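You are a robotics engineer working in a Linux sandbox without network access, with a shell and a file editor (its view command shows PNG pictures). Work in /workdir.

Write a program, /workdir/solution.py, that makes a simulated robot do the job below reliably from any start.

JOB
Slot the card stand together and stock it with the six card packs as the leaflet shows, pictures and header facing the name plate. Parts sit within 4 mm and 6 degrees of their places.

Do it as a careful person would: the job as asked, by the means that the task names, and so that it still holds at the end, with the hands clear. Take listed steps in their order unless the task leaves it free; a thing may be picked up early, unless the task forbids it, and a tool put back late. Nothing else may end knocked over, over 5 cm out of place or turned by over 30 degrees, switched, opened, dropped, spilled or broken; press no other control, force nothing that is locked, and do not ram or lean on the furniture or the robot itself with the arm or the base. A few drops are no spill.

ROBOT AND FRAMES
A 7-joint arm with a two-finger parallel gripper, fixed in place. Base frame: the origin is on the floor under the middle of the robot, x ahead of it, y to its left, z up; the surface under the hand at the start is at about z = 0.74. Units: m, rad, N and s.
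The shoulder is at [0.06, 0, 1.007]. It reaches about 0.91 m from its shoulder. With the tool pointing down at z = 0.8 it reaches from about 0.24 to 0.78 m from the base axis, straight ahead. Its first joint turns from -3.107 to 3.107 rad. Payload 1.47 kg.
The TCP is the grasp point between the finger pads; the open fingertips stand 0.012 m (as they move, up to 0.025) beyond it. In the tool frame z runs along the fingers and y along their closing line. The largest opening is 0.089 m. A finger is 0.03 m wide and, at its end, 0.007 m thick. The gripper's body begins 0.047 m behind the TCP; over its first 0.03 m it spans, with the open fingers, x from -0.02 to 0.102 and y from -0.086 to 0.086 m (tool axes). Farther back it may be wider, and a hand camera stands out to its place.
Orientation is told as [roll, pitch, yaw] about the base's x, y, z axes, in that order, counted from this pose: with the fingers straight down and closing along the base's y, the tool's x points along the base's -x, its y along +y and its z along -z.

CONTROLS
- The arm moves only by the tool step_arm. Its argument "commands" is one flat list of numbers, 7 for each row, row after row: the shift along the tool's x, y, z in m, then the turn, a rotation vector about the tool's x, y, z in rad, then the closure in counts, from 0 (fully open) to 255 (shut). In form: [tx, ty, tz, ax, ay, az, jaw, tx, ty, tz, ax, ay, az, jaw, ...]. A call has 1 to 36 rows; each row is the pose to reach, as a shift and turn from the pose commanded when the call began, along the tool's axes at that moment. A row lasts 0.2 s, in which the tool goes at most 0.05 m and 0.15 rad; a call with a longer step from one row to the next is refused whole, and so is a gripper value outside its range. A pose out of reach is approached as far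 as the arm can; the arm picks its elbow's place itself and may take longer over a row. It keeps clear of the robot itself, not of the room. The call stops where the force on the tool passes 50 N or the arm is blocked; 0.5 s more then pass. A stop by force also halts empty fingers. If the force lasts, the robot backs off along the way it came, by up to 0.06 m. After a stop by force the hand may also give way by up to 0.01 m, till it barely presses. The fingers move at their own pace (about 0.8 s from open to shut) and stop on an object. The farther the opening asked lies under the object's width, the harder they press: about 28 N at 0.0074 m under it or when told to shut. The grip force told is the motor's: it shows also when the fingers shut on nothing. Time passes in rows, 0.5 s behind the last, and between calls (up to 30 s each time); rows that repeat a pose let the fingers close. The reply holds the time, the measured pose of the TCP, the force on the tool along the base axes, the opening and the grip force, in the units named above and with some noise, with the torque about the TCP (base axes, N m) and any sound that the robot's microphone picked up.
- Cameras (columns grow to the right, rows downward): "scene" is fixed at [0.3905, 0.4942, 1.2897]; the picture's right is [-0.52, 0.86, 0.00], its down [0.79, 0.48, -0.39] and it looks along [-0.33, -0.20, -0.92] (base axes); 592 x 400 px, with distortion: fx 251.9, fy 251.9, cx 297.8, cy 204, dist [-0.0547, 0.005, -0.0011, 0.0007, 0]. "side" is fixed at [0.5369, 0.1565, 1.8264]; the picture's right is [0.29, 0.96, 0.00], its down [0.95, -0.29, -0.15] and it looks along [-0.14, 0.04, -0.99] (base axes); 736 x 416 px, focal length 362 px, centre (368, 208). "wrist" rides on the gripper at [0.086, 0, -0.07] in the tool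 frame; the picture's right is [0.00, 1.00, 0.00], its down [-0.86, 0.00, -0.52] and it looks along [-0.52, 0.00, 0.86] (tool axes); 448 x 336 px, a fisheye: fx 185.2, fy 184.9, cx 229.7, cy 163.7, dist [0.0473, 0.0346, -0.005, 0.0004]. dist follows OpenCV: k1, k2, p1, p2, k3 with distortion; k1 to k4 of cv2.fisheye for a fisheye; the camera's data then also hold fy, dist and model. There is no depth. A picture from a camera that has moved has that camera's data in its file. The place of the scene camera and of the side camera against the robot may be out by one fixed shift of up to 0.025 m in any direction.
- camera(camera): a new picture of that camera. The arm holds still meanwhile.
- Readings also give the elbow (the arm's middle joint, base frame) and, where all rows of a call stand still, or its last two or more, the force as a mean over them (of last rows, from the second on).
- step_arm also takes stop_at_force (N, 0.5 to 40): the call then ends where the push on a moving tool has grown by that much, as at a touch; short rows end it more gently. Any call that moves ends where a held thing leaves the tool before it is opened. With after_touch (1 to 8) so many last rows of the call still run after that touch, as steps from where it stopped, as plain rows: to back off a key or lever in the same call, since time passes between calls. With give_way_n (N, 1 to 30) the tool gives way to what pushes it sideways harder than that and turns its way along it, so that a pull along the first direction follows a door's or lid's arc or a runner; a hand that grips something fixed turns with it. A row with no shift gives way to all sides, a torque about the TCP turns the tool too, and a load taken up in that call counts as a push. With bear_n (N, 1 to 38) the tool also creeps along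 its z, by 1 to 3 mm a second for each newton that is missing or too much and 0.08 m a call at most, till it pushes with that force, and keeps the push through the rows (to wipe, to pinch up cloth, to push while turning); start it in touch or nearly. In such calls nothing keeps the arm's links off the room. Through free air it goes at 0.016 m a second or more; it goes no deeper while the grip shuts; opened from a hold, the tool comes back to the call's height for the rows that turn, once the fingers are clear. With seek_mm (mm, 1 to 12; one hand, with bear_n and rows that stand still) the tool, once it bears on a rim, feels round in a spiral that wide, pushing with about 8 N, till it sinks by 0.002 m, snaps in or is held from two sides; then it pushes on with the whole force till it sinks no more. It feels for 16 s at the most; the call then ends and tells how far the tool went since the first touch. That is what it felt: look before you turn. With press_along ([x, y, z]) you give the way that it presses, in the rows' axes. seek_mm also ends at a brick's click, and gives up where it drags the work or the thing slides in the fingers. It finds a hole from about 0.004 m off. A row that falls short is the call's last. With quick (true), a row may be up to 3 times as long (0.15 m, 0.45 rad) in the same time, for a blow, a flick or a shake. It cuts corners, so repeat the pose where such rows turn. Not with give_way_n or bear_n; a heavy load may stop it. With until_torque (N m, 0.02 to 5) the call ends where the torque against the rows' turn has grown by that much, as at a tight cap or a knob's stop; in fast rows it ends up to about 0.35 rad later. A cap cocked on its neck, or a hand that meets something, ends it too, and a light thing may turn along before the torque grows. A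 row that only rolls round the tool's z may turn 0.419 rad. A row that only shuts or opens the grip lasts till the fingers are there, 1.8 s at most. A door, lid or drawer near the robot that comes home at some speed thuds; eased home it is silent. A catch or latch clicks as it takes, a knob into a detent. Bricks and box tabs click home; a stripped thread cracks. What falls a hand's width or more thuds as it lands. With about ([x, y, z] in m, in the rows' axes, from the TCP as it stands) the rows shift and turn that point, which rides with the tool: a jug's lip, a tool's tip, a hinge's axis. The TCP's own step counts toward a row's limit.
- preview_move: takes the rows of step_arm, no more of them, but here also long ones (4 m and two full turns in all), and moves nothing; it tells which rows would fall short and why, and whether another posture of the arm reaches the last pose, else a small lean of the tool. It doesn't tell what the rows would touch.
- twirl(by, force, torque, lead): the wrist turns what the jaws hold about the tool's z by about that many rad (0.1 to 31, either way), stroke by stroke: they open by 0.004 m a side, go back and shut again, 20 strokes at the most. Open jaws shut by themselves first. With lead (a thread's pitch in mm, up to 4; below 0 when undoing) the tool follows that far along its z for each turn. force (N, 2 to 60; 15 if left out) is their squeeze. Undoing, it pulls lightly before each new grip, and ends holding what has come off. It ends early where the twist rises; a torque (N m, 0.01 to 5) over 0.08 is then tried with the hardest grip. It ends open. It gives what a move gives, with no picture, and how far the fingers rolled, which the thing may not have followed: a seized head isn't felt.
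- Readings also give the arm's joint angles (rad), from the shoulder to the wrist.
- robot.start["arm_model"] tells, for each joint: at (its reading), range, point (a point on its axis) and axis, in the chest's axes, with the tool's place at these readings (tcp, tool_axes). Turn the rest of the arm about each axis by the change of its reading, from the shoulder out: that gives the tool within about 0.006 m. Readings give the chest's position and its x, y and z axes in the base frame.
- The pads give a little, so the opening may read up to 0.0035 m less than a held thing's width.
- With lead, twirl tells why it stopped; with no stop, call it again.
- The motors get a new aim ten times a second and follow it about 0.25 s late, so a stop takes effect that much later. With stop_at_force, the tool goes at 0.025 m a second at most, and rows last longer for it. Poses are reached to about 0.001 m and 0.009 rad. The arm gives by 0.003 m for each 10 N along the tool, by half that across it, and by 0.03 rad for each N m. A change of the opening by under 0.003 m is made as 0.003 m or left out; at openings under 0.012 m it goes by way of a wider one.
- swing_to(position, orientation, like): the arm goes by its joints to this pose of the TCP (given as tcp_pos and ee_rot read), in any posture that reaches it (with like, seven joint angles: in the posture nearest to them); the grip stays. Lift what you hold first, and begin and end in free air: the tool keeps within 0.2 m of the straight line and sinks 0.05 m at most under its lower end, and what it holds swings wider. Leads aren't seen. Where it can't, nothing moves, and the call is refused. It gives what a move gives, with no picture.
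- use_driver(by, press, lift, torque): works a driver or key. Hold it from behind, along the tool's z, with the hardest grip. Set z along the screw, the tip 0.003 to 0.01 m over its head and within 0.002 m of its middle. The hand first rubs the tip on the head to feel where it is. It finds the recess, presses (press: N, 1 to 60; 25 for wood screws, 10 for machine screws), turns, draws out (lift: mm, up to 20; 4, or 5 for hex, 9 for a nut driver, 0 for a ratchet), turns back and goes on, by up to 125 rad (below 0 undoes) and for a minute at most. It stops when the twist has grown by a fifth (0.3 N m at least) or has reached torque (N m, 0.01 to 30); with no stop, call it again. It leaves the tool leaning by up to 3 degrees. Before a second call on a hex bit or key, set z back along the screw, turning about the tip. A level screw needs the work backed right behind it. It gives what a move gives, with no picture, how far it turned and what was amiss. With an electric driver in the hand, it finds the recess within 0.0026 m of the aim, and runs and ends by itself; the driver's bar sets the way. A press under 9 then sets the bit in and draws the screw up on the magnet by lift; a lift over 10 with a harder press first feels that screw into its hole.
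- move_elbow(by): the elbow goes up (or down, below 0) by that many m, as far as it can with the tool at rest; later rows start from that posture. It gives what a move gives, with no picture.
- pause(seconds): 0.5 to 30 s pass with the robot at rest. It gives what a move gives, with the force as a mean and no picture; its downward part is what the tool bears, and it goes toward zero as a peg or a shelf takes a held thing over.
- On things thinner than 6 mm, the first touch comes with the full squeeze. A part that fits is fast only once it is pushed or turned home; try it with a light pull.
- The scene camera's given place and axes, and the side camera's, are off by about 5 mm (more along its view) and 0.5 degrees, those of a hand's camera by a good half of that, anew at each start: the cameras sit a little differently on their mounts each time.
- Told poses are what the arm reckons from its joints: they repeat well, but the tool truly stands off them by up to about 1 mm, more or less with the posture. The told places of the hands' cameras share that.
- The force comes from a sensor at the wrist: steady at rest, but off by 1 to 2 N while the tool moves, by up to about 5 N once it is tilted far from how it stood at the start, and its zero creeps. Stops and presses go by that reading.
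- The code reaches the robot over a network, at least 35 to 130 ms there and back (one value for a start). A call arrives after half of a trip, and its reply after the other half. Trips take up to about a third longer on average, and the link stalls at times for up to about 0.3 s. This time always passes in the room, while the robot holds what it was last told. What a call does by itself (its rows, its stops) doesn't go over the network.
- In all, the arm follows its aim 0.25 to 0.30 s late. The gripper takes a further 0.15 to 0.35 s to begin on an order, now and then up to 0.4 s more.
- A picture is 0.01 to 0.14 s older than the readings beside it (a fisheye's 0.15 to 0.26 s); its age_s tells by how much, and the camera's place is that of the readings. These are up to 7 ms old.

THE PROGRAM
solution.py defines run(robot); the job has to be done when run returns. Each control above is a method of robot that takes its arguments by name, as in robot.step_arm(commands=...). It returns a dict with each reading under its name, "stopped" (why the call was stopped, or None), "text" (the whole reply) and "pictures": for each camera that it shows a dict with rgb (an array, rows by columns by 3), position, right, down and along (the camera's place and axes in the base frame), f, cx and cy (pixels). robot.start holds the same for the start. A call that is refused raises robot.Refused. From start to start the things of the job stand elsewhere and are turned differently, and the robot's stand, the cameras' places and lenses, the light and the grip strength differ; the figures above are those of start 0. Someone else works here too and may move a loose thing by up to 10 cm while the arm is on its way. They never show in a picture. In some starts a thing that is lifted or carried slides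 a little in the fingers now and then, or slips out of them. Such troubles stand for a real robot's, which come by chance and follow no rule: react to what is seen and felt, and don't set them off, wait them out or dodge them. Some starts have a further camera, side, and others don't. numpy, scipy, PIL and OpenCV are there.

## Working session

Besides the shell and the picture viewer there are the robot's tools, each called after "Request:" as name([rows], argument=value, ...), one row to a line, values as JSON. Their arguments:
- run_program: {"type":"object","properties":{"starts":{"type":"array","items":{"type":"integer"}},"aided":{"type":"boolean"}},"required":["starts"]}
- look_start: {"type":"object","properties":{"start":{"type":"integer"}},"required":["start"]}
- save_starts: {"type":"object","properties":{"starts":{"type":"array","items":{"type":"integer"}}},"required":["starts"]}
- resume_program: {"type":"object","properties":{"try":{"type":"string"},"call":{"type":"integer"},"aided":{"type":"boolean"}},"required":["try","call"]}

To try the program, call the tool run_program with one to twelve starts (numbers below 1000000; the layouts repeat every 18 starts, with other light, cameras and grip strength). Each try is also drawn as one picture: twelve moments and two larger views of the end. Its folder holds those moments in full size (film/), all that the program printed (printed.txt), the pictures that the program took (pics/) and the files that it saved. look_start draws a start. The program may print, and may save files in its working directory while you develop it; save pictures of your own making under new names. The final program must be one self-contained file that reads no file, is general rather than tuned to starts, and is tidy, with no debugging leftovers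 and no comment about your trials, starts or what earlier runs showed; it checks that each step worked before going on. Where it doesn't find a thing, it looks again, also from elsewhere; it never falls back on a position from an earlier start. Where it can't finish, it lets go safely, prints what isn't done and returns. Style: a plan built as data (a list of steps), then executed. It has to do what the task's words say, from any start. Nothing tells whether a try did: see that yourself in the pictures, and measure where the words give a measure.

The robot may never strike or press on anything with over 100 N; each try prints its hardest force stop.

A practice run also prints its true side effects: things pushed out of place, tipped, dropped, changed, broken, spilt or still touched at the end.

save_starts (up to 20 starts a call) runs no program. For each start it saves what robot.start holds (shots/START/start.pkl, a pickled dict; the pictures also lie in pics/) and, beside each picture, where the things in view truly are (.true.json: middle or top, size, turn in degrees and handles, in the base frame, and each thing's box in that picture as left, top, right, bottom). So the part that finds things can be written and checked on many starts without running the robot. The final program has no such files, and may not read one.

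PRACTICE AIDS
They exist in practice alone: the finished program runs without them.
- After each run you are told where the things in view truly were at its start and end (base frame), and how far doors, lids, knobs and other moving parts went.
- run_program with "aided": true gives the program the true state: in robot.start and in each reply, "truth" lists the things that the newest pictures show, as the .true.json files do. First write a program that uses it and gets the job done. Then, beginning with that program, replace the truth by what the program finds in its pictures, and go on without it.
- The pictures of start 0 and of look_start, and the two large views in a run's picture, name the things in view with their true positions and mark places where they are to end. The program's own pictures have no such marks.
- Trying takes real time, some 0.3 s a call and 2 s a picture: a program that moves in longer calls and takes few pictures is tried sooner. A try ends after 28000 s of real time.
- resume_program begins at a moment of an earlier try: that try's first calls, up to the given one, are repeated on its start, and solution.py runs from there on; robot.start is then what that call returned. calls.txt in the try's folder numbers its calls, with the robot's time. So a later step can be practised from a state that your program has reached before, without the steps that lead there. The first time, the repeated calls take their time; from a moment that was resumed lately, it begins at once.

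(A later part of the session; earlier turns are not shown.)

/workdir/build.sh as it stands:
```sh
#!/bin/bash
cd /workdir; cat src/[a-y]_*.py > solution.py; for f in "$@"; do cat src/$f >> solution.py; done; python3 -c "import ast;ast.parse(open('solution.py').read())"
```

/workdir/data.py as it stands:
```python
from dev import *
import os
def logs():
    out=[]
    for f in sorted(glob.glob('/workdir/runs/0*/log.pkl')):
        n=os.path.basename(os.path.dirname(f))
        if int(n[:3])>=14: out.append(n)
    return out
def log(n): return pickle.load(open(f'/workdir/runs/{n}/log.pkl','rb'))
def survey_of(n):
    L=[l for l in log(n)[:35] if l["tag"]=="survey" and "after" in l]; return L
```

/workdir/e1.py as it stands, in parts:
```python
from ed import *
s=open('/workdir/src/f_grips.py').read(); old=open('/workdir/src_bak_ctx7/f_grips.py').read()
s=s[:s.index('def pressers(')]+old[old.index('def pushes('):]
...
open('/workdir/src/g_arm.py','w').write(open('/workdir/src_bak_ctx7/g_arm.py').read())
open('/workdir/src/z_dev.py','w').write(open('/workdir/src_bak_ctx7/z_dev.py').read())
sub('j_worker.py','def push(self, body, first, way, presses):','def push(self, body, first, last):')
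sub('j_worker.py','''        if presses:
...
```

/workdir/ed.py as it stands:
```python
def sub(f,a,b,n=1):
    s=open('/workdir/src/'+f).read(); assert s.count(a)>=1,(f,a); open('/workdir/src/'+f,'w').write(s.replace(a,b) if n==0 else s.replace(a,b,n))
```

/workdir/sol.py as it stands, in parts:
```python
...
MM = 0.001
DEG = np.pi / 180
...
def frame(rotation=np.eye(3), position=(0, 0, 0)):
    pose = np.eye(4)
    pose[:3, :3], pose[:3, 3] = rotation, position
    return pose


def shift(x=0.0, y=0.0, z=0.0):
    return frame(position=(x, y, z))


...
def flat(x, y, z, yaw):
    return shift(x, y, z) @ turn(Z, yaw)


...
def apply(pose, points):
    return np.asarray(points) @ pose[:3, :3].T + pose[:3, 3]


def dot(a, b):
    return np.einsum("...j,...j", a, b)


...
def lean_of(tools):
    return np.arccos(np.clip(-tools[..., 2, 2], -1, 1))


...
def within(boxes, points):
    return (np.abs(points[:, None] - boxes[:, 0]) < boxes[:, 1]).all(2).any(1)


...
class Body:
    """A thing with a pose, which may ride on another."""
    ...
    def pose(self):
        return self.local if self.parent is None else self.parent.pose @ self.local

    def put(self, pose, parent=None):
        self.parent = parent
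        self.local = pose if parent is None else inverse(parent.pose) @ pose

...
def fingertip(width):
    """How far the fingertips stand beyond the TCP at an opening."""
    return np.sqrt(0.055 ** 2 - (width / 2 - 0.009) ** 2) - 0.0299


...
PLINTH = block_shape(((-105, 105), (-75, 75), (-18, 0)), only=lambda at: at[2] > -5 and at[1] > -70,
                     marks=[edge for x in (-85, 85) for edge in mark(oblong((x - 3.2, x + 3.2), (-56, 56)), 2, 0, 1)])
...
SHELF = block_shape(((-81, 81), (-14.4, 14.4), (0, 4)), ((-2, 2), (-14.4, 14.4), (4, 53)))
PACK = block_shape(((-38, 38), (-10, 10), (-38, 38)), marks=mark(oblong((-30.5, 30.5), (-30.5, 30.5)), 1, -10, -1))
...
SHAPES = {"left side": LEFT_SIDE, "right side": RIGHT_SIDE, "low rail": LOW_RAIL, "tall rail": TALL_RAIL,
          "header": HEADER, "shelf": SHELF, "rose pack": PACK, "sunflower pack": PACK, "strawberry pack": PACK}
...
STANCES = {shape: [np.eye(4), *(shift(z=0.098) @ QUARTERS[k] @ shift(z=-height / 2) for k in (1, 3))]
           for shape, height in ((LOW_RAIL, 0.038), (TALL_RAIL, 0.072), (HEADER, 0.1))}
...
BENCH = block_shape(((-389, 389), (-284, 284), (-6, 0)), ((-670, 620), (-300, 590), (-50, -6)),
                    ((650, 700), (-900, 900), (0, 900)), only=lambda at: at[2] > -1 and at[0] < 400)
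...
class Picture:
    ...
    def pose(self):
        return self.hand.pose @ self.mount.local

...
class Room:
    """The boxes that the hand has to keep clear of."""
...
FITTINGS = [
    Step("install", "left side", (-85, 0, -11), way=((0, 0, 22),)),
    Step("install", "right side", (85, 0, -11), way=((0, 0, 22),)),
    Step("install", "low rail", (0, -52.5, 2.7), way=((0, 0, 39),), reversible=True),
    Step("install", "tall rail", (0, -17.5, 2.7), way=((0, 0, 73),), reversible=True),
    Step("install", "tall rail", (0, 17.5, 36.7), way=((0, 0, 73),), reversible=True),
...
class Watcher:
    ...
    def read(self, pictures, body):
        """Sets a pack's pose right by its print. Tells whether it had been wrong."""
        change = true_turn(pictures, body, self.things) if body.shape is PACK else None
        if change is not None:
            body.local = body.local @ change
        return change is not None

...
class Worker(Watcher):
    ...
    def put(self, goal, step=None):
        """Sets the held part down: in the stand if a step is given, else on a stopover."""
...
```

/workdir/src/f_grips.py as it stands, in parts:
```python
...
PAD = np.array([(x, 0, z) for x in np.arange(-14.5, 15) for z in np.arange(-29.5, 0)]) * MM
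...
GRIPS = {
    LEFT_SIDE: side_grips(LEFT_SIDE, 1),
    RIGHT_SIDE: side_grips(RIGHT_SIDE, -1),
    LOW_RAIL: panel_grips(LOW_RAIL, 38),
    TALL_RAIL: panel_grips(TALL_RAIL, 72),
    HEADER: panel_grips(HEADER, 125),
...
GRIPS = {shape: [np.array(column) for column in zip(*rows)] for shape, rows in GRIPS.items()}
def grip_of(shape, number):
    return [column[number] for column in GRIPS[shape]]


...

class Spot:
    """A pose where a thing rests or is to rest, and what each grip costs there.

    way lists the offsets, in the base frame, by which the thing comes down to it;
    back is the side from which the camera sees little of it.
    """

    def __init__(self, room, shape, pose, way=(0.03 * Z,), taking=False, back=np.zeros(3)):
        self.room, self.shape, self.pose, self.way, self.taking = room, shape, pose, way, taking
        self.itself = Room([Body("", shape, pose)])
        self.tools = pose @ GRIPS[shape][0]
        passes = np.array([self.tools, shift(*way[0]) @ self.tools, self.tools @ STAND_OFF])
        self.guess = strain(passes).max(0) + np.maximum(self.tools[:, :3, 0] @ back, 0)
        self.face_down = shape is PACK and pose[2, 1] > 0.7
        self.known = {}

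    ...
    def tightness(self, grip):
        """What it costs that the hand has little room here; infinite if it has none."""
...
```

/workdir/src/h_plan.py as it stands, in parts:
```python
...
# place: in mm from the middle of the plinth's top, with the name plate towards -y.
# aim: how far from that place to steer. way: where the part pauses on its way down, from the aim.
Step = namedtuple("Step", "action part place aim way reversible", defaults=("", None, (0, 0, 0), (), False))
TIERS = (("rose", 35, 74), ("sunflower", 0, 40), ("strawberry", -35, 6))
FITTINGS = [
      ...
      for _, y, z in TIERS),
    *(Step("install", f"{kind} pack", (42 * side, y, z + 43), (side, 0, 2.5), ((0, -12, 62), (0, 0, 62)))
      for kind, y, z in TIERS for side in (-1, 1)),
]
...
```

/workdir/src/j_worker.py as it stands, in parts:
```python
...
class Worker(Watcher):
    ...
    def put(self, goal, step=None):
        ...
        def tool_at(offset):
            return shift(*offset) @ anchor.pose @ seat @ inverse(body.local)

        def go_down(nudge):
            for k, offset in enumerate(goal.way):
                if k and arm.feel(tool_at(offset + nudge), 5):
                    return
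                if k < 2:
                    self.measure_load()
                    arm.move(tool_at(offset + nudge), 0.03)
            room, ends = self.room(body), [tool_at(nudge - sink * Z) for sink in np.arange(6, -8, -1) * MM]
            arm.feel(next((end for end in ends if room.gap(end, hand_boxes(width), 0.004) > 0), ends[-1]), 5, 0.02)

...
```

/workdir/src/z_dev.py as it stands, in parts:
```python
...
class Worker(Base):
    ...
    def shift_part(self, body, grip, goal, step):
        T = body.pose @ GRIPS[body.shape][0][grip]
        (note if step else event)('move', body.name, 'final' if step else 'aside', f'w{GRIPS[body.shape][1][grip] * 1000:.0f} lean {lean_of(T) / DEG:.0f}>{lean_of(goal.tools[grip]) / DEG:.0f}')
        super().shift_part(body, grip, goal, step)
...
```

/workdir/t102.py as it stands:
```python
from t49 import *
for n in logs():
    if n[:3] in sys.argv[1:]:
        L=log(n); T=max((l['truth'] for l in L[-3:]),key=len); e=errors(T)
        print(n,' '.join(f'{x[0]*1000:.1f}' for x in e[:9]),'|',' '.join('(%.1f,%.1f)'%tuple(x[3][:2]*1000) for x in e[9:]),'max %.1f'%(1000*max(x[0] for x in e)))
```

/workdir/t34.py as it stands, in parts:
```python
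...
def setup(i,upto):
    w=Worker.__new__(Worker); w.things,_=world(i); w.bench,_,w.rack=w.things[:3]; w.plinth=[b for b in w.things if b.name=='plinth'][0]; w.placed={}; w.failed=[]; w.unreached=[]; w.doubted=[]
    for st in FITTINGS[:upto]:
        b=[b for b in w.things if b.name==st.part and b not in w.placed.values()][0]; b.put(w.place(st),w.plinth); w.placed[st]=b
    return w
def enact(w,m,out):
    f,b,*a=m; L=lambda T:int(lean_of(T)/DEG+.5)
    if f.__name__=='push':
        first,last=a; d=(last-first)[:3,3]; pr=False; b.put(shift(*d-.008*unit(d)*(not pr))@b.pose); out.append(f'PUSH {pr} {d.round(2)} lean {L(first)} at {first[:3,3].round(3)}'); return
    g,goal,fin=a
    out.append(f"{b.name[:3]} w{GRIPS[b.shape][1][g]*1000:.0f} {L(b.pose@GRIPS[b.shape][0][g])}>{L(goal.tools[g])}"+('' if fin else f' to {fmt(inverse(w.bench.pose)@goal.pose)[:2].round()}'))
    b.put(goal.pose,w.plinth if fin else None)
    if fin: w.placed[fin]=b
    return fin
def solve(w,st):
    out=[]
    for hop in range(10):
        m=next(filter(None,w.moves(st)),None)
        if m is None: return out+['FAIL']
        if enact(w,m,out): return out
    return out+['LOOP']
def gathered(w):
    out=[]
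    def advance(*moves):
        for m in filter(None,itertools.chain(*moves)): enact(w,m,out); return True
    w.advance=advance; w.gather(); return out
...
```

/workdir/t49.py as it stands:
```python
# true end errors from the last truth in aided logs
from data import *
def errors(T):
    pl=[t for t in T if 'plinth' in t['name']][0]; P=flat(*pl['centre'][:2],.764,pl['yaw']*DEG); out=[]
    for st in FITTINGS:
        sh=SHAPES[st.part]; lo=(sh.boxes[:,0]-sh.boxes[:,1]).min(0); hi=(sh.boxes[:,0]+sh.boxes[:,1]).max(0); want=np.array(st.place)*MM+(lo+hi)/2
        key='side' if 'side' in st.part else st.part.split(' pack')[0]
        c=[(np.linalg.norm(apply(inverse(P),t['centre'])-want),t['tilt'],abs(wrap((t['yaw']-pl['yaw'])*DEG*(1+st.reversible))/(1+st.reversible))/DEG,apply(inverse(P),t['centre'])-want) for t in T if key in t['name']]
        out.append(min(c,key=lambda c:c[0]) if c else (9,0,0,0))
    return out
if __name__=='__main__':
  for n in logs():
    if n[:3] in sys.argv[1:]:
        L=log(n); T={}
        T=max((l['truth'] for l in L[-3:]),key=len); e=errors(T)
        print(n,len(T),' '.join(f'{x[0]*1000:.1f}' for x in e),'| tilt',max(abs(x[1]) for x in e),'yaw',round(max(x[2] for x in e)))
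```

```bash
cd /workdir && cat ed.py && python3 - <<'E'
from ed import *
sub('f_grips.py','''class Spot:
    """A pose where''','''@functools.lru_cache(maxsize=None)
def frailty(shape, down):
    """How soon each grip loses a part that slides in the fingers, from 0 to 1. down is in the part's frame."""
    tools, widths, _ = GRIPS[shape]
    axes, closing = tools[:, :3, :3], tools[:, None, :3, 1]
    pads = (PAD[::7] + fingertip(widths)[:, None, None] * Z) @ axes.transpose(0, 2, 1) + tools[:, None, :3, 3]
    way = down - closing * dot(closing, down)[..., None]
    touching = [within(shape.boxes, (pads - slide * MM * way).reshape(-1, 3)) for slide in (4, 8, 12, 16)]
    return (np.reshape(touching, (4, len(tools), -1)).sum(2) < 4).mean(0)


class Spot:
    """A pose where''')
sub('f_grips.py','''        self.face_down = shape''','''        self.guess += 2 * frailty(shape, tuple(np.round(-4 * pose[2, :3]) / 4))
        self.face_down = shape''')
E
cat > t143.py <<'E'
from data import *
import time
stand=flat(0.52,0,0.764,float(sys.argv[1])*DEG)
plinth=Body('plinth',PLINTH,stand); bench=Body('bench',BENCH,flat(0.6,0,0.746,-90*DEG))
placed=[]
def place(step): return stand@shift(*np.multiply(step.place,MM))
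for step in FITTINGS:
    shape=SHAPES[step.part]
    for up in ((0,9.5) if shape is PACK else (0,)):
        room=Room([bench,plinth]+placed); t0=time.time()
        way=[stand[:3,:3]@o*MM for o in step.way]; aim=place(step)@shift(*np.multiply(step.aim,MM))@shift(z=up*MM)
        sp=Spot(room,shape,aim,way,back=stand[:3,1]*(1 if shape in STANCES else 4)); F=frailty(shape,(0.,0.,-1.))
        print(step.part,step.place,up,len(F),f'{time.time()-t0:.2f}s')
        out={}
        for g in range(len(GRIPS[shape][0])):
            T,w,c=grip_of(shape,g)
            if not np.isfinite(sp.guess[g]) or sp.guess[g]+c>9: continue
            t=sp.tightness(g)
            if not np.isfinite(t): continue
            out[g]=(c+t+sp.guess[g]+2*F[g],round(w*1000),round(lean_of(sp.tools[g])/DEG),np.round(apply(T,[0,0,fingertip(w)])*1000),F[g],round(c,2),round(t,2))
        L=sorted(out.items(),key=lambda x:x[1][0])
        for g,v in L[:(4 if shape is SHELF else 2)]: print('   ',g,f'{v[0]:.2f}',*v[1:])
    placed.append(Body(step.part,shape,place(step)))
E
python3 t143.py -90
```

```text
def sub(f,a,b,n=1):
    s=open('/workdir/src/'+f).read(); assert s.count(a)>=1,(f,a); open('/workdir/src/'+f,'w').write(s.replace(a,b) if n==0 else s.replace(a,b,n))
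left side (-85, 0, -11) 0 982 0.24s
    2 2.09 5 0 [ 0. 19. 92.] 0.0 1.09 0.0
    4 2.12 5 10 [ 0. 22. 92.] 0.0 1.08 0.0
right side (85, 0, -11) 0 982 0.20s
    2 2.09 5 0 [ 0. 19. 92.] 0.0 1.09 0.0
    4 2.12 5 10 [ 0. 22. 92.] 0.0 1.08 0.0
low rail (0, -52.5, 2.7) 0 998 0.02s
    13 1.05 5 0 [ 0.  0. 19.] 0.0 1.05 0.0
    15 1.05 5 0 [ 0.  0. 19.] 0.0 1.05 0.0
tall rail (0, -17.5, 2.7) 0 1046 0.02s
    13 1.05 5 0 [ 0.  0. 53.] 0.0 1.05 0.0
    15 1.05 5 0 [ 0.  0. 53.] 0.0 1.05 0.0
tall rail (0, 17.5, 36.7) 0 1046 0.00s
    13 1.05 5 0 [ 0.  0. 53.] 0.0 1.05 0.0
    15 1.05 5 0 [ 0.  0. 53.] 0.0 1.05 0.0
header (0, 52.5, 70.7) 0 838 0.11s
    13 1.08 5 0 [  0.   0. 106.] 0.0 1.08 0.0
    15 1.08 5 0 [  0.   0. 106.] 0.0 1.08 0.0
shelf (0, 35, 74) 0 1766 0.08s
    284 7.94 4 15 [ 0. -3. 43.] 0.5 1.9 1.38
    285 8.38 4 15 [ 0. -9. 41.] 0.5 2.37 1.24
    263 9.80 4 15 [ 0. -3. 43.] 0.5 1.9 1.38
    280 9.87 4 15 [  0. -11.  46.] 1.0 3.09 0.0
shelf (0, 0, 40) 0 1766 0.00s
    252 6.41 4 0 [  0. -12.  38.] 0.25 2.17 1.24
    284 8.53 4 15 [ 0. -3. 43.] 0.5 1.9 1.38
    247 8.70 4 0 [  0. -12.  44.] 0.75 2.62 1.08
    285 8.97 4 15 [ 0. -9. 41.] 0.5 2.37 1.24
shelf (0, -35, 6) 0 1766 0.00s
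    251 5.89 4 0 [ 0. -6. 38.] 0.25 1.65 1.24
    252 6.41 4 0 [  0. -12.  38.] 0.25 2.17 1.24
    246 7.55 4 0 [ 0. -6. 44.] 0.75 2.04 0.51
    247 7.62 4 0 [  0. -12.  44.] 0.75 2.62 0.0
rose pack (-42, 35, 117) 0 2704 0.06s
    784 4.07 76 0 [ 0. -5. 18.] 0.0 1.5 0.57
    788 4.52 76 0 [  0. -10.  18.] 0.0 1.94 0.57
rose pack (-42, 35, 117) 9.5 2704 0.01s
    788 3.94 76 0 [  0. -10.  18.] 0.0 1.94 0.0
    784 4.07 76 0 [ 0. -5. 18.] 0.0 1.5 0.57
rose pack (42, 35, 117) 0 2704 0.01s
    744 9.05 76 0 [ 0. -5. 31.] 0.75 2.36 1.69
    856 9.34 76 15 [ 0. -3. 30.] 0.75 2.33 1.69
rose pack (42, 35, 117) 9.5 2704 0.01s
    784 5.48 76 0 [ 0. -5. 18.] 0.0 1.5 1.98
    788 5.92 76 0 [  0. -10.  18.] 0.0 1.94 1.98
sunflower pack (-42, 0, 83) 0 2704 0.01s
    784 4.07 76 0 [ 0. -5. 18.] 0.0 1.5 0.57
    788 4.52 76 0 [  0. -10.  18.] 0.0 1.94 0.57
sunflower pack (-42, 0, 83) 9.5 2704 0.01s
    780 3.89 76 0 [ 0.  0. 18.] 0.0 1.25 0.64
    788 3.94 76 0 [  0. -10.  18.] 0.0 1.94 0.0
sunflower pack (42, 0, 83) 0 2704 0.01s
    740 8.80 76 0 [ 0.  0. 31.] 0.75 2.11 1.69
    744 9.05 76 0 [ 0. -5. 31.] 0.75 2.36 1.69
sunflower pack (42, 0, 83) 9.5 2704 0.01s
    780 5.23 76 0 [ 0.  0. 18.] 0.0 1.25 1.98
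    784 5.48 76 0 [ 0. -5. 18.] 0.0 1.5 1.98
strawberry pack (-42, -35, 49) 0 2704 0.01s
    784 4.07 76 0 [ 0. -5. 18.] 0.0 1.5 0.57
    788 4.52 76 0 [  0. -10.  18.] 0.0 1.94 0.57
strawberry pack (-42, -35, 49) 9.5 2704 0.01s
    780 3.89 76 0 [ 0.  0. 18.] 0.0 1.25 0.64
    788 3.94 76 0 [  0. -10.  18.] 0.0 1.94 0.0
strawberry pack (42, -35, 49) 0 2704 0.01s
    740 8.80 76 0 [ 0.  0. 31.] 0.75 2.11 1.69
    744 9.05 76 0 [ 0. -5. 31.] 0.75 2.36 1.69
strawberry pack (42, -35, 49) 9.5 2704 0.01s
    780 5.23 76 0 [ 0.  0. 18.] 0.0 1.25 1.98
    784 5.48 76 0 [ 0. -5. 18.] 0.0 1.5 1.98
```

```bash
cd /workdir && python3 - <<'E'
from ed import *
sub('h_plan.py','''# aim: how far from that place to steer. way: where the part pauses on its way down, from the aim.
''','''# aim: how far from that place to steer. way: where the part pauses on its way down, from the aim.
# Between two packs only a fingertip fits, so the second is aimed high: held well, it slides the last bit by itself.
''')
sub('h_plan.py','''    *(Step("install", f"{kind} pack", (42 * side, y, z + 43), (side, 0, 2.5), ((0, -12, 62), (0, 0, 62)))
      for kind, y, z in TIERS for side in (-1, 1)),''','''    *(Step("install", f"{kind} pack", (42 * side, y, z + 43), (side, 0, high), ((0, -12, above), (0, 0, above)))
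      for kind, y, z in TIERS for side, high, above in ((-1, 2.5, 62), (1, 12.5, 52))),''')
sub('j_worker.py','''            room, ends = self.room(body), [tool_at(nudge - sink * Z) for sink in np.arange(6, -8, -1) * MM]
''','''            room, sinks = self.room(body), np.arange(6 + (step.aim[2] if step else 0), -8, -1) * MM
            ends = [tool_at(nudge - sink * Z) for sink in sinks]
''')
s=open('t34.py').read()
s=s.replace('''+('' if fin else f' to''','''+f" f{frailty(b.shape,tuple(np.round(-4*b.pose[2,:3])/4))[g]*4:.0f}{frailty(b.shape,tuple(np.round(-4*goal.pose[2,:3])/4))[g]*4:.0f}"+('' if fin else f' to''')
open('t34.py','w').write(s)
E
cat > t145.py <<'E'
from t34 import *
for i in eval(sys.argv[1]):
    w=setup(i,0); t=time.time(); g=gathered(w); out=[]
    for st in FITTINGS: out+=solve(w,st)
    print(i,len(g)+len(out),'|'.join(x.split(' to ')[0]+'*'*(' to ' in x) for x in g+out if not x.endswith('f00') or ' w20 ' in x),f'{time.time()-t:.0f}s',flush=True)
E
(python3 t145.py "range(0,9)" > o1.txt &  python3 t145.py "range(9,18)" > o2.txt; wait); cat o1.txt o2.txt; cut -d' ' -f1,2 o_after.txt o_dry.txt | tr '\n' ';'
```

```text
{'l': 982, 'r': 982, 'low': 998, 'tall': 1046, 'head': 838, 'shelf': 1766, 'pack': 2704}
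0 17 low w5 0>0 f11|she w4 15>15 f22|she w4 0>0 f11|she w29 25>25 f00*|she w4 0>0 f11|ros w20 0>0 f00*|ros w76 0>0 f22|sun w76 25>25 f11|str w76 0>0 f22 43s
1 15 low w5 0>0 f11|she w4 15>15 f22|she w4 0>0 f11|she w4 0>0 f11|ros w76 0>0 f22|sun w76 0>0 f22|str w76 0>0 f22 3s
2 18 sun w20 45>45 f00*|low w5 0>0 f11|she w4 15>15 f22|she w4 15>15 f22|she w4 0>0 f11|ros w20 0>0 f00*|ros w76 25>25 f11|sun w76 25>25 f11|str w76 0>0 f11*|str w76 65>25 f11|str w76 0>0 f22 85s
3 16 low w5 0>0 f11|she w4 15>15 f22|she w4 0>0 f11|she w29 15>15 f00*|she w4 0>0 f11|ros w76 0>0 f22|sun w76 15>15 f22|str w76 0>0 f22 17s
4 16 she w29 35>35 f00*|low w5 0>0 f11|she w4 15>15 f22|she w4 0>0 f11|she w4 0>0 f11|ros w76 0>0 f22|sun w76 0>0 f22|str w76 25>25 f11 14s
5 15 low w5 0>0 f11|she w4 15>15 f22|she w4 0>0 f11|she w4 0>0 f11|ros w76 0>0 f22|sun w76 25>25 f11|str w76 25>25 f11 3s
6 16 low w5 0>0 f11|she w4 15>15 f22|she w4 0>0 f11|she w4 0>0 f11|ros w76 15>15 f00*|ros w76 0>0 f22|sun w76 0>0 f22|str w76 0>0 f22 24s
7 17 she w4 45>45 f00*|low w5 0>0 f11|she w4 15>15 f22|she w4 0>0 f11|she w4 15>15 f22|ros w76 0>0 f22|sun w76 15>15 f22|str w20 25>25 f00*|str w76 0>0 f22 34s
8 17 low w5 0>0 f11|she w4 15>15 f22|she w4 0>0 f11|she w29 25>25 f00*|she w4 0>0 f11|ros w76 0>0 f22|sun w76 25>25 f11|str w76 33>60 f10*|str w76 15>15 f22 33s
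{'l': 982, 'r': 982, 'low': 998, 'tall': 1046, 'head': 838, 'shelf': 1766, 'pack': 2704}
9 16 she w29 25>25 f00*|low w5 0>0 f11|she w4 15>15 f22|she w4 0>0 f11|she w4 0>0 f33|ros w76 0>0 f22|sun w76 25>25 f11|str w76 25>25 f11 20s
10 16 she w4 35>35 f00*|low w5 0>0 f11|she w4 15>15 f22|she w4 15>15 f22|she w4 0>0 f11|ros w76 0>0 f22|sun w76 0>0 f22|str w76 25>25 f11 22s
11 15 low w5 0>0 f11|she w4 15>15 f22|she w4 15>15 f22|she w4 0>0 f11|ros w76 0>0 f22|sun w76 25>25 f11|str w76 25>25 f11 3s
12 15 low w5 0>0 f11|she w4 15>15 f22|she w4 0>0 f11|she w4 0>0 f11|ros w76 0>0 f22|sun w76 25>25 f11|str w76 0>0 f22 3s
13 16 sun w76 45>45 f00*|low w5 0>0 f11|she w4 15>15 f22|she w4 0>0 f11|she w4 0>0 f11|ros w76 0>0 f22|sun w76 0>0 f22|str w76 15>15 f22 18s
14 16 she w29 62>62 f22*|low w5 0>0 f11|she w4 15>15 f22|she w4 15>15 f22|she w4 0>0 f11|ros w76 25>25 f11|sun w76 25>25 f11|str w76 25>25 f11 13s
15 17 low w5 0>0 f11|she w4 15>15 f22|she w4 0>0 f00*|she w4 0>0 f11|she w29 25>25 f00*|she w4 0>0 f11|ros w76 0>0 f22|sun w76 0>0 f22|str w76 25>25 f11 37s
16 18 low w5 0>0 f11|she w4 15>15 f22|she w4 0>0 f11|she w4 0>0 f11|ros w76 15>15 f22*|ros w76 35>55 f10*|ros w76 0>0 f22|sun w76 0>0 f22|str w76 30>60 f10*|str w76 0>0 f22 81s
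17 16 she w4 45>45 f00*|low w5 0>0 f11|she w4 15>15 f22|she w4 0>0 f11|she w4 15>15 f22|ros w76 25>25 f11|sun w76 25>25 f11|str w76 15>15 f22 12s
{'l': 982,;0 2;2 4;4 1;6 1;8 2;10 1;12 1;14 2;16 3;{'l': 982,;0 2;1 0;2 3;3 1;4 1;5 1;6 1;7 2;8 2;9 1;10 1;11 0;12 1;13 1;14 2;15 1;16 3;17 1;
```

```bash
cd /workdir && python3 - <<'E'
from ed import *
sub('h_plan.py','(1, 12.5, 52)','(1, 13.5, 51)')
s=open('t34.py').read()
s=s.replace("b.put(goal.pose,w.plinth if fin else None)","b.put(shift(z=-fin.aim[2]*MM if fin else 0)@goal.pose,w.plinth if fin else None)")
open('t34.py','w').write(s)
s=open('t145.py').read()
s=s.replace("if not x.endswith('f00') or ' w20 ' in x","if x[:3] in ('ros','sun','str') and not x.endswith(' 0>0 f00') or ' w20 ' in x")
open('t145.py','w').write(s)
E
(python3 t145.py "range(0,9)" > o1.txt &  python3 t145.py "range(9,18)" > o2.txt; wait); cat o1.txt o2.txt
```

```text
{'l': 982, 'r': 982, 'low': 998, 'tall': 1046, 'head': 838, 'shelf': 1766, 'pack': 2704}
0 17 ros w20 0>0 f00* 34s
1 15  2s
2 18 sun w20 45>45 f00*|ros w20 0>0 f00*|str w76 0>0 f11*|str w76 65>25 f11 76s
3 16 sun w76 15>15 f00 16s
4 16 ros w76 0>0 f22 14s
5 15 sun w76 15>15 f00 2s
6 15 ros w76 15>15 f00 3s
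7 17 sun w76 15>15 f00|str w20 25>25 f00* 28s
8 17 str w76 33>60 f10*|str w76 15>15 f00 30s
{'l': 982, 'r': 982, 'low': 998, 'tall': 1046, 'head': 838, 'shelf': 1766, 'pack': 2704}
9 16 ros w76 0>0 f33 18s
10 16 str w76 8>0 f00 19s
11 15 ros w76 15>15 f00|ros w76 0>0 f22 3s
12 15 sun w76 15>15 f00 3s
13 16 sun w76 45>45 f00*|str w76 15>15 f00 17s
14 16 ros w76 25>25 f11 12s
15 17  36s
16 18 ros w76 15>15 f22*|ros w76 35>55 f10*|str w76 30>60 f10* 78s
17 16 str w76 15>15 f00|str w76 15>15 f00 11s
```

```bash
cd /workdir && python3 - <<'E'
from ed import *
sub('z_dev.py',"""lean {lean_of(T) / DEG:.0f}>{lean_of(goal.tools[grip]) / DEG:.0f}')""","""lean {lean_of(T) / DEG:.0f}>{lean_of(goal.tools[grip]) / DEG:.0f} f{4 * frailty(body.shape, tuple(np.round(-4 * goal.pose[2, :3]) / 4))[grip]:.0f}')""")
E
./build.sh z_dev.py
```

```text
(no output)
```

Request:
run_program(starts=[160,163,316,324], aided=true)

```text
start 160: the program ran to its end; ended at 1088 s after 469 calls; force stops 0; side effects: none; picture: runs/083_start160/film.png
truly, at the start (base frame, m): stand plinth middle [0.524, -0.015, 0.755], turned -90.0 degrees; stepped side middle [0.543, 0.235, 0.824], turned 180.0 degrees; stepped side middle [0.605, 0.234, 0.824], turned 180.0 degrees; low rail middle [0.406, 0.236, 0.771], turned -90.0 degrees; tall rail middle [0.451, 0.235, 0.788], turned -90.0 degrees; tall rail middle [0.496, 0.235, 0.788], turned -90.0 degrees; header panel middle [0.656, 0.234, 0.814], turned -90.0 degrees; divided shelf middle [0.614, -0.297, 0.772], turned 89.0 degrees; strawberry card pack middle [0.471, -0.237, 0.784], turned 95.0 degrees; strawberry card pack middle [0.42, -0.453, 0.75], turned -10.0 degrees; divided shelf middle [0.667, -0.266,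 0.772], turned -90.0 degrees; sunflower card pack middle [0.541, -0.292, 0.784], turned -159.0 degrees; sunflower card pack middle [0.38, -0.296, 0.784], turned 103.0 degrees; divided shelf middle [0.664, -0.016, 0.772], turned -90.0 degrees; rose card pack middle [0.425, -0.257, 0.784], turned 95.0 degrees; rose card pack middle [0.551, -0.456, 0.75], turned -172.0 degrees
truly, at the end (base frame, m): stand plinth middle [0.525, -0.015, 0.755], turned -90.0 degrees; stepped side middle [0.526, 0.066, 0.825], turned -91.0 degrees; stepped side middle [0.525, -0.096, 0.825], turned -91.0 degrees; low rail middle [0.473, -0.015, 0.786], turned 90.0 degrees; tall rail middle [0.508, -0.015, 0.803], turned 90.0 degrees; tall rail middle [0.543, -0.015, 0.837], turned 90.0 degrees; header panel middle [0.578, -0.016, 0.897], turned -90.0 degrees; divided shelf middle [0.527, -0.014, 0.83], turned -91.0 degrees; strawberry card pack middle [0.491, 0.028, 0.813], turned -91.0 degrees; strawberry card pack middle [0.49, -0.057, 0.813], turned -91.0 degrees; divided shelf middle [0.561, -0.015, 0.864], turned -90.0 degrees; sunflower card pack middle [0.525, -0.058, 0.847], turned -90.0 degrees; sunflower card pack middle [0.525, 0.029, 0.847], turned -91.0 degrees; divided shelf middle [0.492, -0.014, 0.796], turned 89.0 degrees; rose card pack middle [0.561, 0.028, 0.881], turned -91.0 degrees; rose card pack middle [0.561, -0.058, 0.881], turned -91.0 degrees
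The stand is built and stocked.
t90 #13 TROUBLE the part slipped out of the fingers left side z0.952; lose left side; review low rail redo []; review tall rail redo []; move rose pack aside w76 lean 15>15 f2; move rose pack aside w76 lean 35>55 f0; centred rose pack; move strawberry pack aside w76 lean 30>60 f0; read turned strawberry pack; move strawberry pack aside w76 lean 25>65 f1; move strawberry pack aside w76 lean 28>62 f0; lose strawberry pack; t914 #109 TROUBLE the strawberry pack is not where it was None z0.810; move strawberry pack aside w76 lean 0>0 f1; move strawberry pack aside w76 lean 28>62 f0 | worst 1.4

start 163: the program ran to its end; ended at 1414 s after 589 calls; force stops 0; side effects: none; picture: runs/083_start163/film.png
truly, at the start (base frame, m): stand plinth middle [0.249, 0.343, 0.755], turned -141.0 degrees; stepped side middle [0.088, 0.597, 0.824], turned -131.0 degrees; stepped side middle [0.129, 0.644, 0.824], turned -131.0 degrees; low rail middle [-0.002, 0.494, 0.771], turned -41.0 degrees; tall rail middle [0.027, 0.528, 0.788], turned -41.0 degrees; tall rail middle [0.057, 0.562, 0.788], turned -41.0 degrees; header panel middle [0.162, 0.682, 0.814], turned -41.0 degrees; divided shelf middle [0.514, 0.302, 0.772], turned -38.0 degrees; strawberry card pack middle [0.371, 0.253, 0.784], turned -38.0 degrees; strawberry card pack middle [0.448, 0.076, 0.784], turned 82.0 degrees; divided shelf middle [0.588, 0.32, 0.772], turned -46.0 degrees; sunflower card pack middle [0.474, 0.241, 0.784], turned -125.0 degrees; sunflower card pack middle [0.34, 0.178, 0.784], turned -13.0 degrees; divided shelf middle [0.349, 0.566, 0.772], turned -40.0 degrees; rose card pack middle [0.536, 0.172, 0.784], turned 120.0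 degrees; rose card pack middle [0.612, 0.392, 0.784], turned 148.0 degrees
truly, at the end (base frame, m): stand plinth middle [0.25, 0.343, 0.755], turned -141.0 degrees; stepped side middle [0.313, 0.393, 0.825], turned -141.0 degrees; stepped side middle [0.187, 0.291, 0.825], turned -141.0 degrees; low rail middle [0.217, 0.383, 0.786], turned 39.0 degrees; tall rail middle [0.239, 0.356, 0.803], turned 39.0 degrees; tall rail middle [0.261, 0.329, 0.837], turned 39.0 degrees; header panel middle [0.283, 0.302, 0.897], turned -141.0 degrees; divided shelf middle [0.271, 0.315, 0.864], turned 39.0 degrees; strawberry card pack middle [0.194, 0.342, 0.813], turned -141.0 degrees; strawberry card pack middle [0.262, 0.397, 0.813], turned -141.0 degrees; divided shelf middle [0.228, 0.37, 0.796], turned 39.0 degrees; sunflower card pack middle [0.217, 0.314, 0.847], turned -140.0 degrees; sunflower card pack middle [0.284, 0.369, 0.847], turned -141.0 degrees; divided shelf middle [0.25, 0.341, 0.83], turned 39.0 degrees; rose card pack middle [0.305, 0.342, 0.881], turned -141.0 degrees; rose card pack middle [0.239, 0.287, 0.881], turned -141.0 degrees
The stand is built and stocked.
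review left side redo []; t137 #20 TROUBLE the part slipped out of the fingers right side z0.963; lose right side; t292 #39 TROUBLE no right side can be taken None z1.032; t478 #58 TROUBLE no right side can be taken None z1.031; t664 #77 TROUBLE no right side can be taken None z1.031; move right side aside w5 lean 38>30 f0; review header redo []; t1014 #120 TROUBLE the part slipped out of the fingers shelf z0.828; lose shelf; lose shelf; t1048 #124 TROUBLE the shelf is not where it was None z0.854; swung shelf -0.0 0.1 -0.3 0.5 0.1 0.1 | worst 2.3

start 316: the program ran to its end; ended at 865 s after 431 calls; force stops 0; side effects: none; picture: runs/083_start316/film.png
truly, at the start (base frame, m): stand plinth middle [0.437, 0.243, 0.755], turned -129.0 degrees; stepped side middle [0.324, 0.421, 0.824], turned -134.0 degrees; stepped side middle [0.367, 0.465, 0.824], turned -134.0 degrees; low rail middle [0.229, 0.323, 0.771], turned -44.0 degrees; tall rail middle [0.26, 0.355, 0.788], turned -44.0 degrees; tall rail middle [0.292, 0.387, 0.788], turned -44.0 degrees; header panel middle [0.403, 0.502, 0.814], turned -44.0 degrees; divided shelf middle [0.727, 0.118, 0.772], turned -44.0 degrees; strawberry card pack middle [0.598, 0.054, 0.784], turned -74.0 degrees; strawberry card pack middle [0.699, -0.126, 0.783], turned 102.0 degrees; divided shelf middle [0.869, 0.179, 0.772], turned 75.0 degrees; sunflower card pack middle [0.737, 0.026, 0.784], turned -55.0 degrees; sunflower card pack middle [0.531, -0.017, 0.784], turned -27.0 degrees; divided shelf middle [0.59, 0.335, 0.772], turned -44.0 degrees; rose card pack middle [0.635, 0.109, 0.784], turned -41.0 degrees; rose card pack middle [0.714, -0.042, 0.784], turned 102.0 degrees
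truly, at the end (base frame, m): stand plinth middle [0.438, 0.243, 0.755], turned -129.0 degrees; stepped side middle [0.489, 0.305, 0.825], turned -129.0 degrees; stepped side middle [0.386, 0.181, 0.825], turned -130.0 degrees; low rail middle [0.397, 0.276, 0.786], turned 50.0 degrees; tall rail middle [0.424, 0.254, 0.803], turned 50.0 degrees; tall rail middle [0.451, 0.232, 0.837], turned 50.0 degrees; header panel middle [0.478, 0.209, 0.897], turned -130.0 degrees; divided shelf middle [0.466, 0.221, 0.864], turned -130.0 degrees; strawberry card pack middle [0.382, 0.234, 0.813], turned -130.0 degrees; strawberry card pack middle [0.439, 0.299, 0.813], turned -130.0 degrees; divided shelf middle [0.412, 0.265, 0.796], turned 50.0 degrees; sunflower card pack middle [0.411, 0.211, 0.847], turned -130.0 degrees; sunflower card pack middle [0.466, 0.277, 0.847], turned -130.0 degrees; divided shelf middle [0.439, 0.243, 0.83], turned 50.0 degrees; rose card pack middle [0.493, 0.254, 0.881], turned -129.0 degrees; rose card pack middle [0.438, 0.188, 0.881], turned -129.0 degrees
The stand is built and stocked.
move shelf aside w4 lean 35>35 f0; review low rail redo []; review tall rail redo []; review tall rail redo []; review header redo []; review shelf redo []; t529 #77 TROUBLE the part slipped out of the fingers rose pack z0.921; lose rose pack; t570 #82 TROUBLE the part slipped out of the fingers rose pack z1.069; lose rose pack; t695 #99 TROUBLE the part slipped out of the fingers sunflower pack z1.069; lose sunflower pack | worst 2.0

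start 324: the program ran to its end; ended at 804 s after 403 calls; force stops 0; side effects: none; picture: runs/083_start324/film.png
truly, at the start (base frame, m): stand plinth middle [0.458, 0.323, 0.755], turned 149.0 degrees; stepped side middle [0.274, 0.508, 0.824], turned -135.0 degrees; stepped side middle [0.318, 0.552, 0.824], turned -135.0 degrees; low rail middle [0.178, 0.411, 0.771], turned -45.0 degrees; tall rail middle [0.21, 0.443, 0.788], turned -45.0 degrees; tall rail middle [0.241, 0.475, 0.788], turned -45.0 degrees; header panel middle [0.354, 0.589, 0.814], turned -45.0 degrees; divided shelf middle [0.675, 0.202, 0.772], turned -45.0 degrees; strawberry card pack middle [0.537, 0.148, 0.784], turned -42.0 degrees; strawberry card pack middle [0.574, 0.021, 0.784], turned -49.0 degrees; divided shelf middle [0.807, 0.273, 0.772], turned 7.0 degrees; sunflower card pack middle [0.665, 0.114, 0.784], turned -42.0 degrees; sunflower card pack middle [0.653, 0.047, 0.784], turned -71.0 degrees; divided shelf middle [0.539, 0.42, 0.772], turned -45.0 degrees; rose card pack middle [0.583, 0.195, 0.784], turned -42.0 degrees; rose card pack middle [0.581, -0.047, 0.784], turned -58.0 degrees
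truly, at the end (base frame, m): stand plinth middle [0.458, 0.323, 0.755], turned 149.0 degrees; stepped side middle [0.528, 0.282, 0.825], turned 149.0 degrees; stepped side middle [0.389, 0.365, 0.825], turned 149.0 degrees; low rail middle [0.486, 0.369, 0.786], turned -31.0 degrees; tall rail middle [0.467, 0.338, 0.803], turned -31.0 degrees; tall rail middle [0.449, 0.308, 0.837], turned 149.0 degrees; header panel middle [0.431, 0.278, 0.897], turned 149.0 degrees; divided shelf middle [0.439, 0.293, 0.864], turned 149.0 degrees; strawberry card pack middle [0.513, 0.332, 0.813], turned 149.0 degrees; strawberry card pack middle [0.439, 0.376, 0.813], turned 149.0 degrees; divided shelf middle [0.476, 0.353, 0.796], turned 149.0 degrees; sunflower card pack middle [0.495, 0.302, 0.847], turned 149.0 degrees; sunflower card pack middle [0.422, 0.346, 0.847], turned 149.0 degrees; divided shelf middle [0.457, 0.323, 0.83], turned -31.0 degrees; rose card pack middle [0.403, 0.316, 0.881], turned 149.0 degrees; rose card pack middle [0.477, 0.272, 0.881], turned 149.0 degrees
The stand is built and stocked.
review right side redo []; review tall rail redo []; move shelf aside w29 lean 25>25 f0; move rose pack aside w20 lean 0>0 f0; t537 #72 TROUBLE the part slipped out of the fingers rose pack z0.905; lose rose pack; t570 #77 TROUBLE the part slipped out of the fingers rose pack z0.982; lose rose pack | worst 1.4
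```

```bash
cd /workdir; python3 t102.py 083; grep -A14 "move .* pack final" runs/083_start324/detail.txt | grep -v "take\|  >>" | cut -c1-150 | tail -62; grep -B4 "slipped" runs/083_start316/detail.txt runs/083_start324/detail.txt | grep "move\|slipped" | cut -c1-150
```

```text
083_start160 1.1 0.5 0.6 0.6 0.6 1.1 1.1 2.3 2.3 | (-1.0,1.0) (1.0,1.0) (-2.0,0.0) (1.0,0.0) (-1.0,1.0) (-0.0,-0.0) max 2.3
083_start163 1.3 0.7 0.9 0.7 0.5 0.3 1.4 2.1 0.5 | (-0.1,0.4) (1.8,1.6) (-0.8,1.2) (1.9,1.8) (-1.3,0.6) (2.1,0.5) max 2.6
083_start316 1.3 1.6 0.4 0.5 0.7 1.3 0.9 1.1 1.3 | (-1.2,0.8) (0.7,-0.4) (-2.0,0.4) (-0.1,-0.8) (-2.1,0.5) (0.2,-2.9) max 2.9
083_start324 1.0 0.9 1.4 0.3 0.3 0.3 1.1 1.1 0.5 | (-0.6,-1.1) (1.5,-0.7) (-0.5,-1.1) (0.7,-1.2) (-0.5,-1.0) (1.6,-0.6) max 1.7
** move rose pack aside w20 lean 0>0 f0
  feel False 0.1 0.2 0.6 -0.1 -0.2 -0.1 | -0.2 0.1 -0.2
--
move rose pack final w76 lean 0>0 f0
  feel False -0.4 0.5 -0.1 0.2 0.0 -0.3 | -0.1 0.2 -0.4
  feel False 0.4 0.4 -0.1 0.2 0.0 -0.3 | -0.4 0.3 -0.7
** t570 #77 TROUBLE the part slipped out of the fingers rose pack z0.982
   at ['attempt', 'install', 'advance', 'shift_part', 'shift_part', 'put', 'go', 'follow', 'send']
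** lose rose pack
  feel False -0.1 -0.1 -0.1 -0.1 -0.0 -0.0 | -0.2 0.0 -0.2
adjust 3 #80 -0.9 -0.2 -0.8 0.0 -0.2 0.1 rack:0.98 low :0.85 tall:0.84 tall:0.86 left:0.84 righ:0.92 head:0.88 plin:0.88 stra:0.98 stra:0.97 sunf:0.99
  find rose pack True 3 0.99/192 0s [624.5 228.4 783.8  -0.1  -0.1  11.9] sound 0.91
adjust 3 #80 -0.9 -0.2 -0.8 0.0 -0.2 0.1 rack:0.98 low :0.83 tall:0.85 tall:0.86 left:0.86 righ:0.93 head:0.89 plin:0.91 stra:0.98 stra:0.97 sunf:0.99
move rose pack final w76 lean 0>0 f0
  feel False 0.0 0.1 0.1 -0.2 -0.1 0.3 | -0.3 0.4 -0.2
  feel False -0.1 0.2 0.3 -0.2 -0.1 0.3 | -0.3 0.2 -0.7
82 t614 measure_load rose pack 0.98/200 d[-0.0 0.1 -0.2 -0.2 -0.1 -0.0] hand[-0.9 -0.0 0.9] 
  feel False 0.5 0.1 -0.0 0.0 -0.1 -0.1 | -0.2 0.6 -0.4
83 t616 measure_load rose pack 0.98/200 d[0.0 0.0 -0.0 -0.1 -0.0 -0.1] hand[0.3 0.1 0.7] 
  feel False 0.4 0.4 -0.1 -0.0 0.0 -0.0 | -0.1 0.4 -0.1
84 t623 centre rose pack 0.92/157 d[-0.1 -0.4 0.1 -0.1 -0.1 0.2] hand[-0.9 0.1 1.0] 
85 t625 put rose pack 0.96/136 d[-0.0 -0.2 -0.0 -0.6 -0.0 -0.2] hand[-1.0 0.3 0.9] 
move sunflower pack final w76 lean 0>0 f0
  feel False 0.7 0.0 0.1 -0.1 0.0 0.1 | -0.5 0.4 -0.1
  feel False 0.7 0.3 0.3 0.0 0.0 0.1 | -0.5 0.3 -0.6
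88 t652 measure_load sunflower pack 0.89/210 d[-0.1 0.2 -0.2 -0.3 0.1 0.0] hand[-1.0 0.2 0.9] 
  feel False -0.1 0.6 -0.2 0.0 -0.0 0.2 | -0.4 0.2 -0.7
89 t654 measure_load sunflower pack 0.93/208 d[-0.0 0.2 -0.2 -0.0 0.1 -0.0] hand[-0.6 0.2 1.1] 
  feel True -0.1 -0.1 -0.5 -0.1 -0.0 -0.2 | -0.3 0.4 0.3
90 t661 centre sunflower pack 0.93/173 d[-0.1 0.4 0.1 0.1 -0.1 0.0] hand[-0.9 -0.1 1.0] tall rail:0.34
91 t664 put sunflower pack 0.98/138 d[0.1 -0.2 -0.2 -0.8 -0.1 0.1] hand[-1.2 0.1 1.4] 
move sunflower pack final w76 lean 0>0 f0
  feel False 0.1 -0.5 0.1 0.0 0.0 0.1 | -0.1 0.5 -0.1
  feel False 0.6 0.3 -0.1 0.0 0.0 0.0 | -0.5 0.5 -0.5
94 t693 measure_load sunflower pack 0.99/218 d[0.0 -0.0 0.1 -0.2 -0.0 -0.0] hand[-1.3 0.3 1.2] 
  feel False -0.5 0.5 0.5 -0.1 0.2 0.1 | -0.5 0.3 -0.6
95 t696 measure_load sunflower pack 0.99/218 d[0.0 0.0 -0.0 -0.1 -0.0 0.1] hand[-1.2 0.8 0.8] 
  feel False 0.0 0.0 -0.5 -0.0 0.2 0.1 | -0.2 0.5 0.2
96 t702 centre sunflower pack 0.97/143 d[-0.9 -0.5 0.0 -0.6 -0.0 -0.2] hand[-1.2 0.2 1.2] 
97 t704 put sunflower pack 0.98/134 d[-0.1 -0.3 -0.6 -0.5 0.1 -0.1] hand[-0.9 0.6 0.9] 
move strawberry pack final w76 lean 0>0 f0
  feel False -0.0 0.2 -0.0 -0.1 -0.0 -0.2 | -0.4 0.5 0.1
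  feel False -0.6 0.6 0.6 -0.1 -0.0 -0.2 | -0.8 0.4 -0.6
100 t732 measure_load strawberry pack 0.94/198 d[-0.2 0.5 -5.4 -0.4 -0.0 0.0] hand[-0.5 0.9 0.6] 
  feel False -0.2 -0.0 0.9 0.2 -0.1 -0.2 | -0.4 0.3 -0.6
101 t735 measure_load strawberry pack 0.97/200 d[-0.6 1.2 -1.0 -0.2 -0.0 -0.0] hand[-0.8 -0.3 1.6] 
  feel True 0.8 0.3 -4.3 -0.0 -0.2 -0.1 | -0.3 0.4 0.5
102 t742 centre strawberry pack 0.98/160 d[-0.2 -0.7 0.1 -0.1 -0.1 0.0] hand[-0.7 -0.2 1.1] 
103 t744 put strawberry pack 0.99/138 d[0.2 -0.0 -0.6 -0.9 -0.2 0.2] hand[-0.8 0.1 1.1] 
move strawberry pack final w76 lean 0>0 f0
  feel False -0.3 0.1 0.5 0.0 -0.0 -0.0 | -0.5 0.2 -0.1
  feel False 0.4 0.4 -0.6 0.1 -0.0 -0.0 | -0.6 0.4 -0.7
106 t772 measure_load strawberry pack 0.97/215 d[-0.4 0.8 -1.1 -0.3 -0.0 0.0] hand[-1.2 0.7 1.1] 
  feel False -0.2 -0.1 -0.5 0.3 0.1 0.2 | -0.5 0.1 -0.4
107 t774 measure_load strawberry pack 0.94/212 d[-0.3 0.8 -1.0 -0.4 -0.1 -0.1] hand[-0.2 0.5 0.7] tall rail:0.48
  feel True -0.4 0.1 -0.4 -0.2 0.2 -0.3 | -0.5 0.4 -0.1
108 t781 centre strawberry pack 0.93/156 d[0.2 0.2 -0.1 0.3 -0.0 0.1] hand[-1.0 0.0 1.4] 
109 t783 put strawberry pack 0.99/138 d[-0.2 0.1 -0.3 -0.8 -0.0 -0.2] hand[-1.2 0.4 1.1] 
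adjust 3 #113 -0.9 -0.2 -0.8 0.0 -0.2 0.1 rack:0.98 low :0.85 tall:0.73 tall:0.80 left:0.86 righ:0.82 head:0.93 plin:0.91 stra:0.91 stra:0.91 sunf:0.9
adjust 3 #113 -0.9 -0.2 -0.8 0.0 -0.2 0.1 rack:0.98 low :0.85 tall:0.75 tall:0.80 left:0.88 righ:0.85 head:0.95 plin:0.90 stra:0.90 stra:0.91 sunf:0.9
  feel False -0.3 0.1 0.2 0.1 0.0 -0.1 | -0.5 0.0 -0.4
final left side [-0.4  0.   1.2  0.2  0.   0.4]
runs/083_start316/detail.txt:** t529 #77 TROUBLE the part slipped out of the fingers rose pack z0.921
runs/083_start316/detail.txt:** t570 #82 TROUBLE the part slipped out of the fingers rose pack z1.069
runs/083_start316/detail.txt:** t695 #99 TROUBLE the part slipped out of the fingers sunflower pack z1.069
runs/083_start324/detail.txt:** t537 #72 TROUBLE the part slipped out of the fingers rose pack z0.905
runs/083_start324/detail.txt:** t570 #77 TROUBLE the part slipped out of the fingers rose pack z0.982
```

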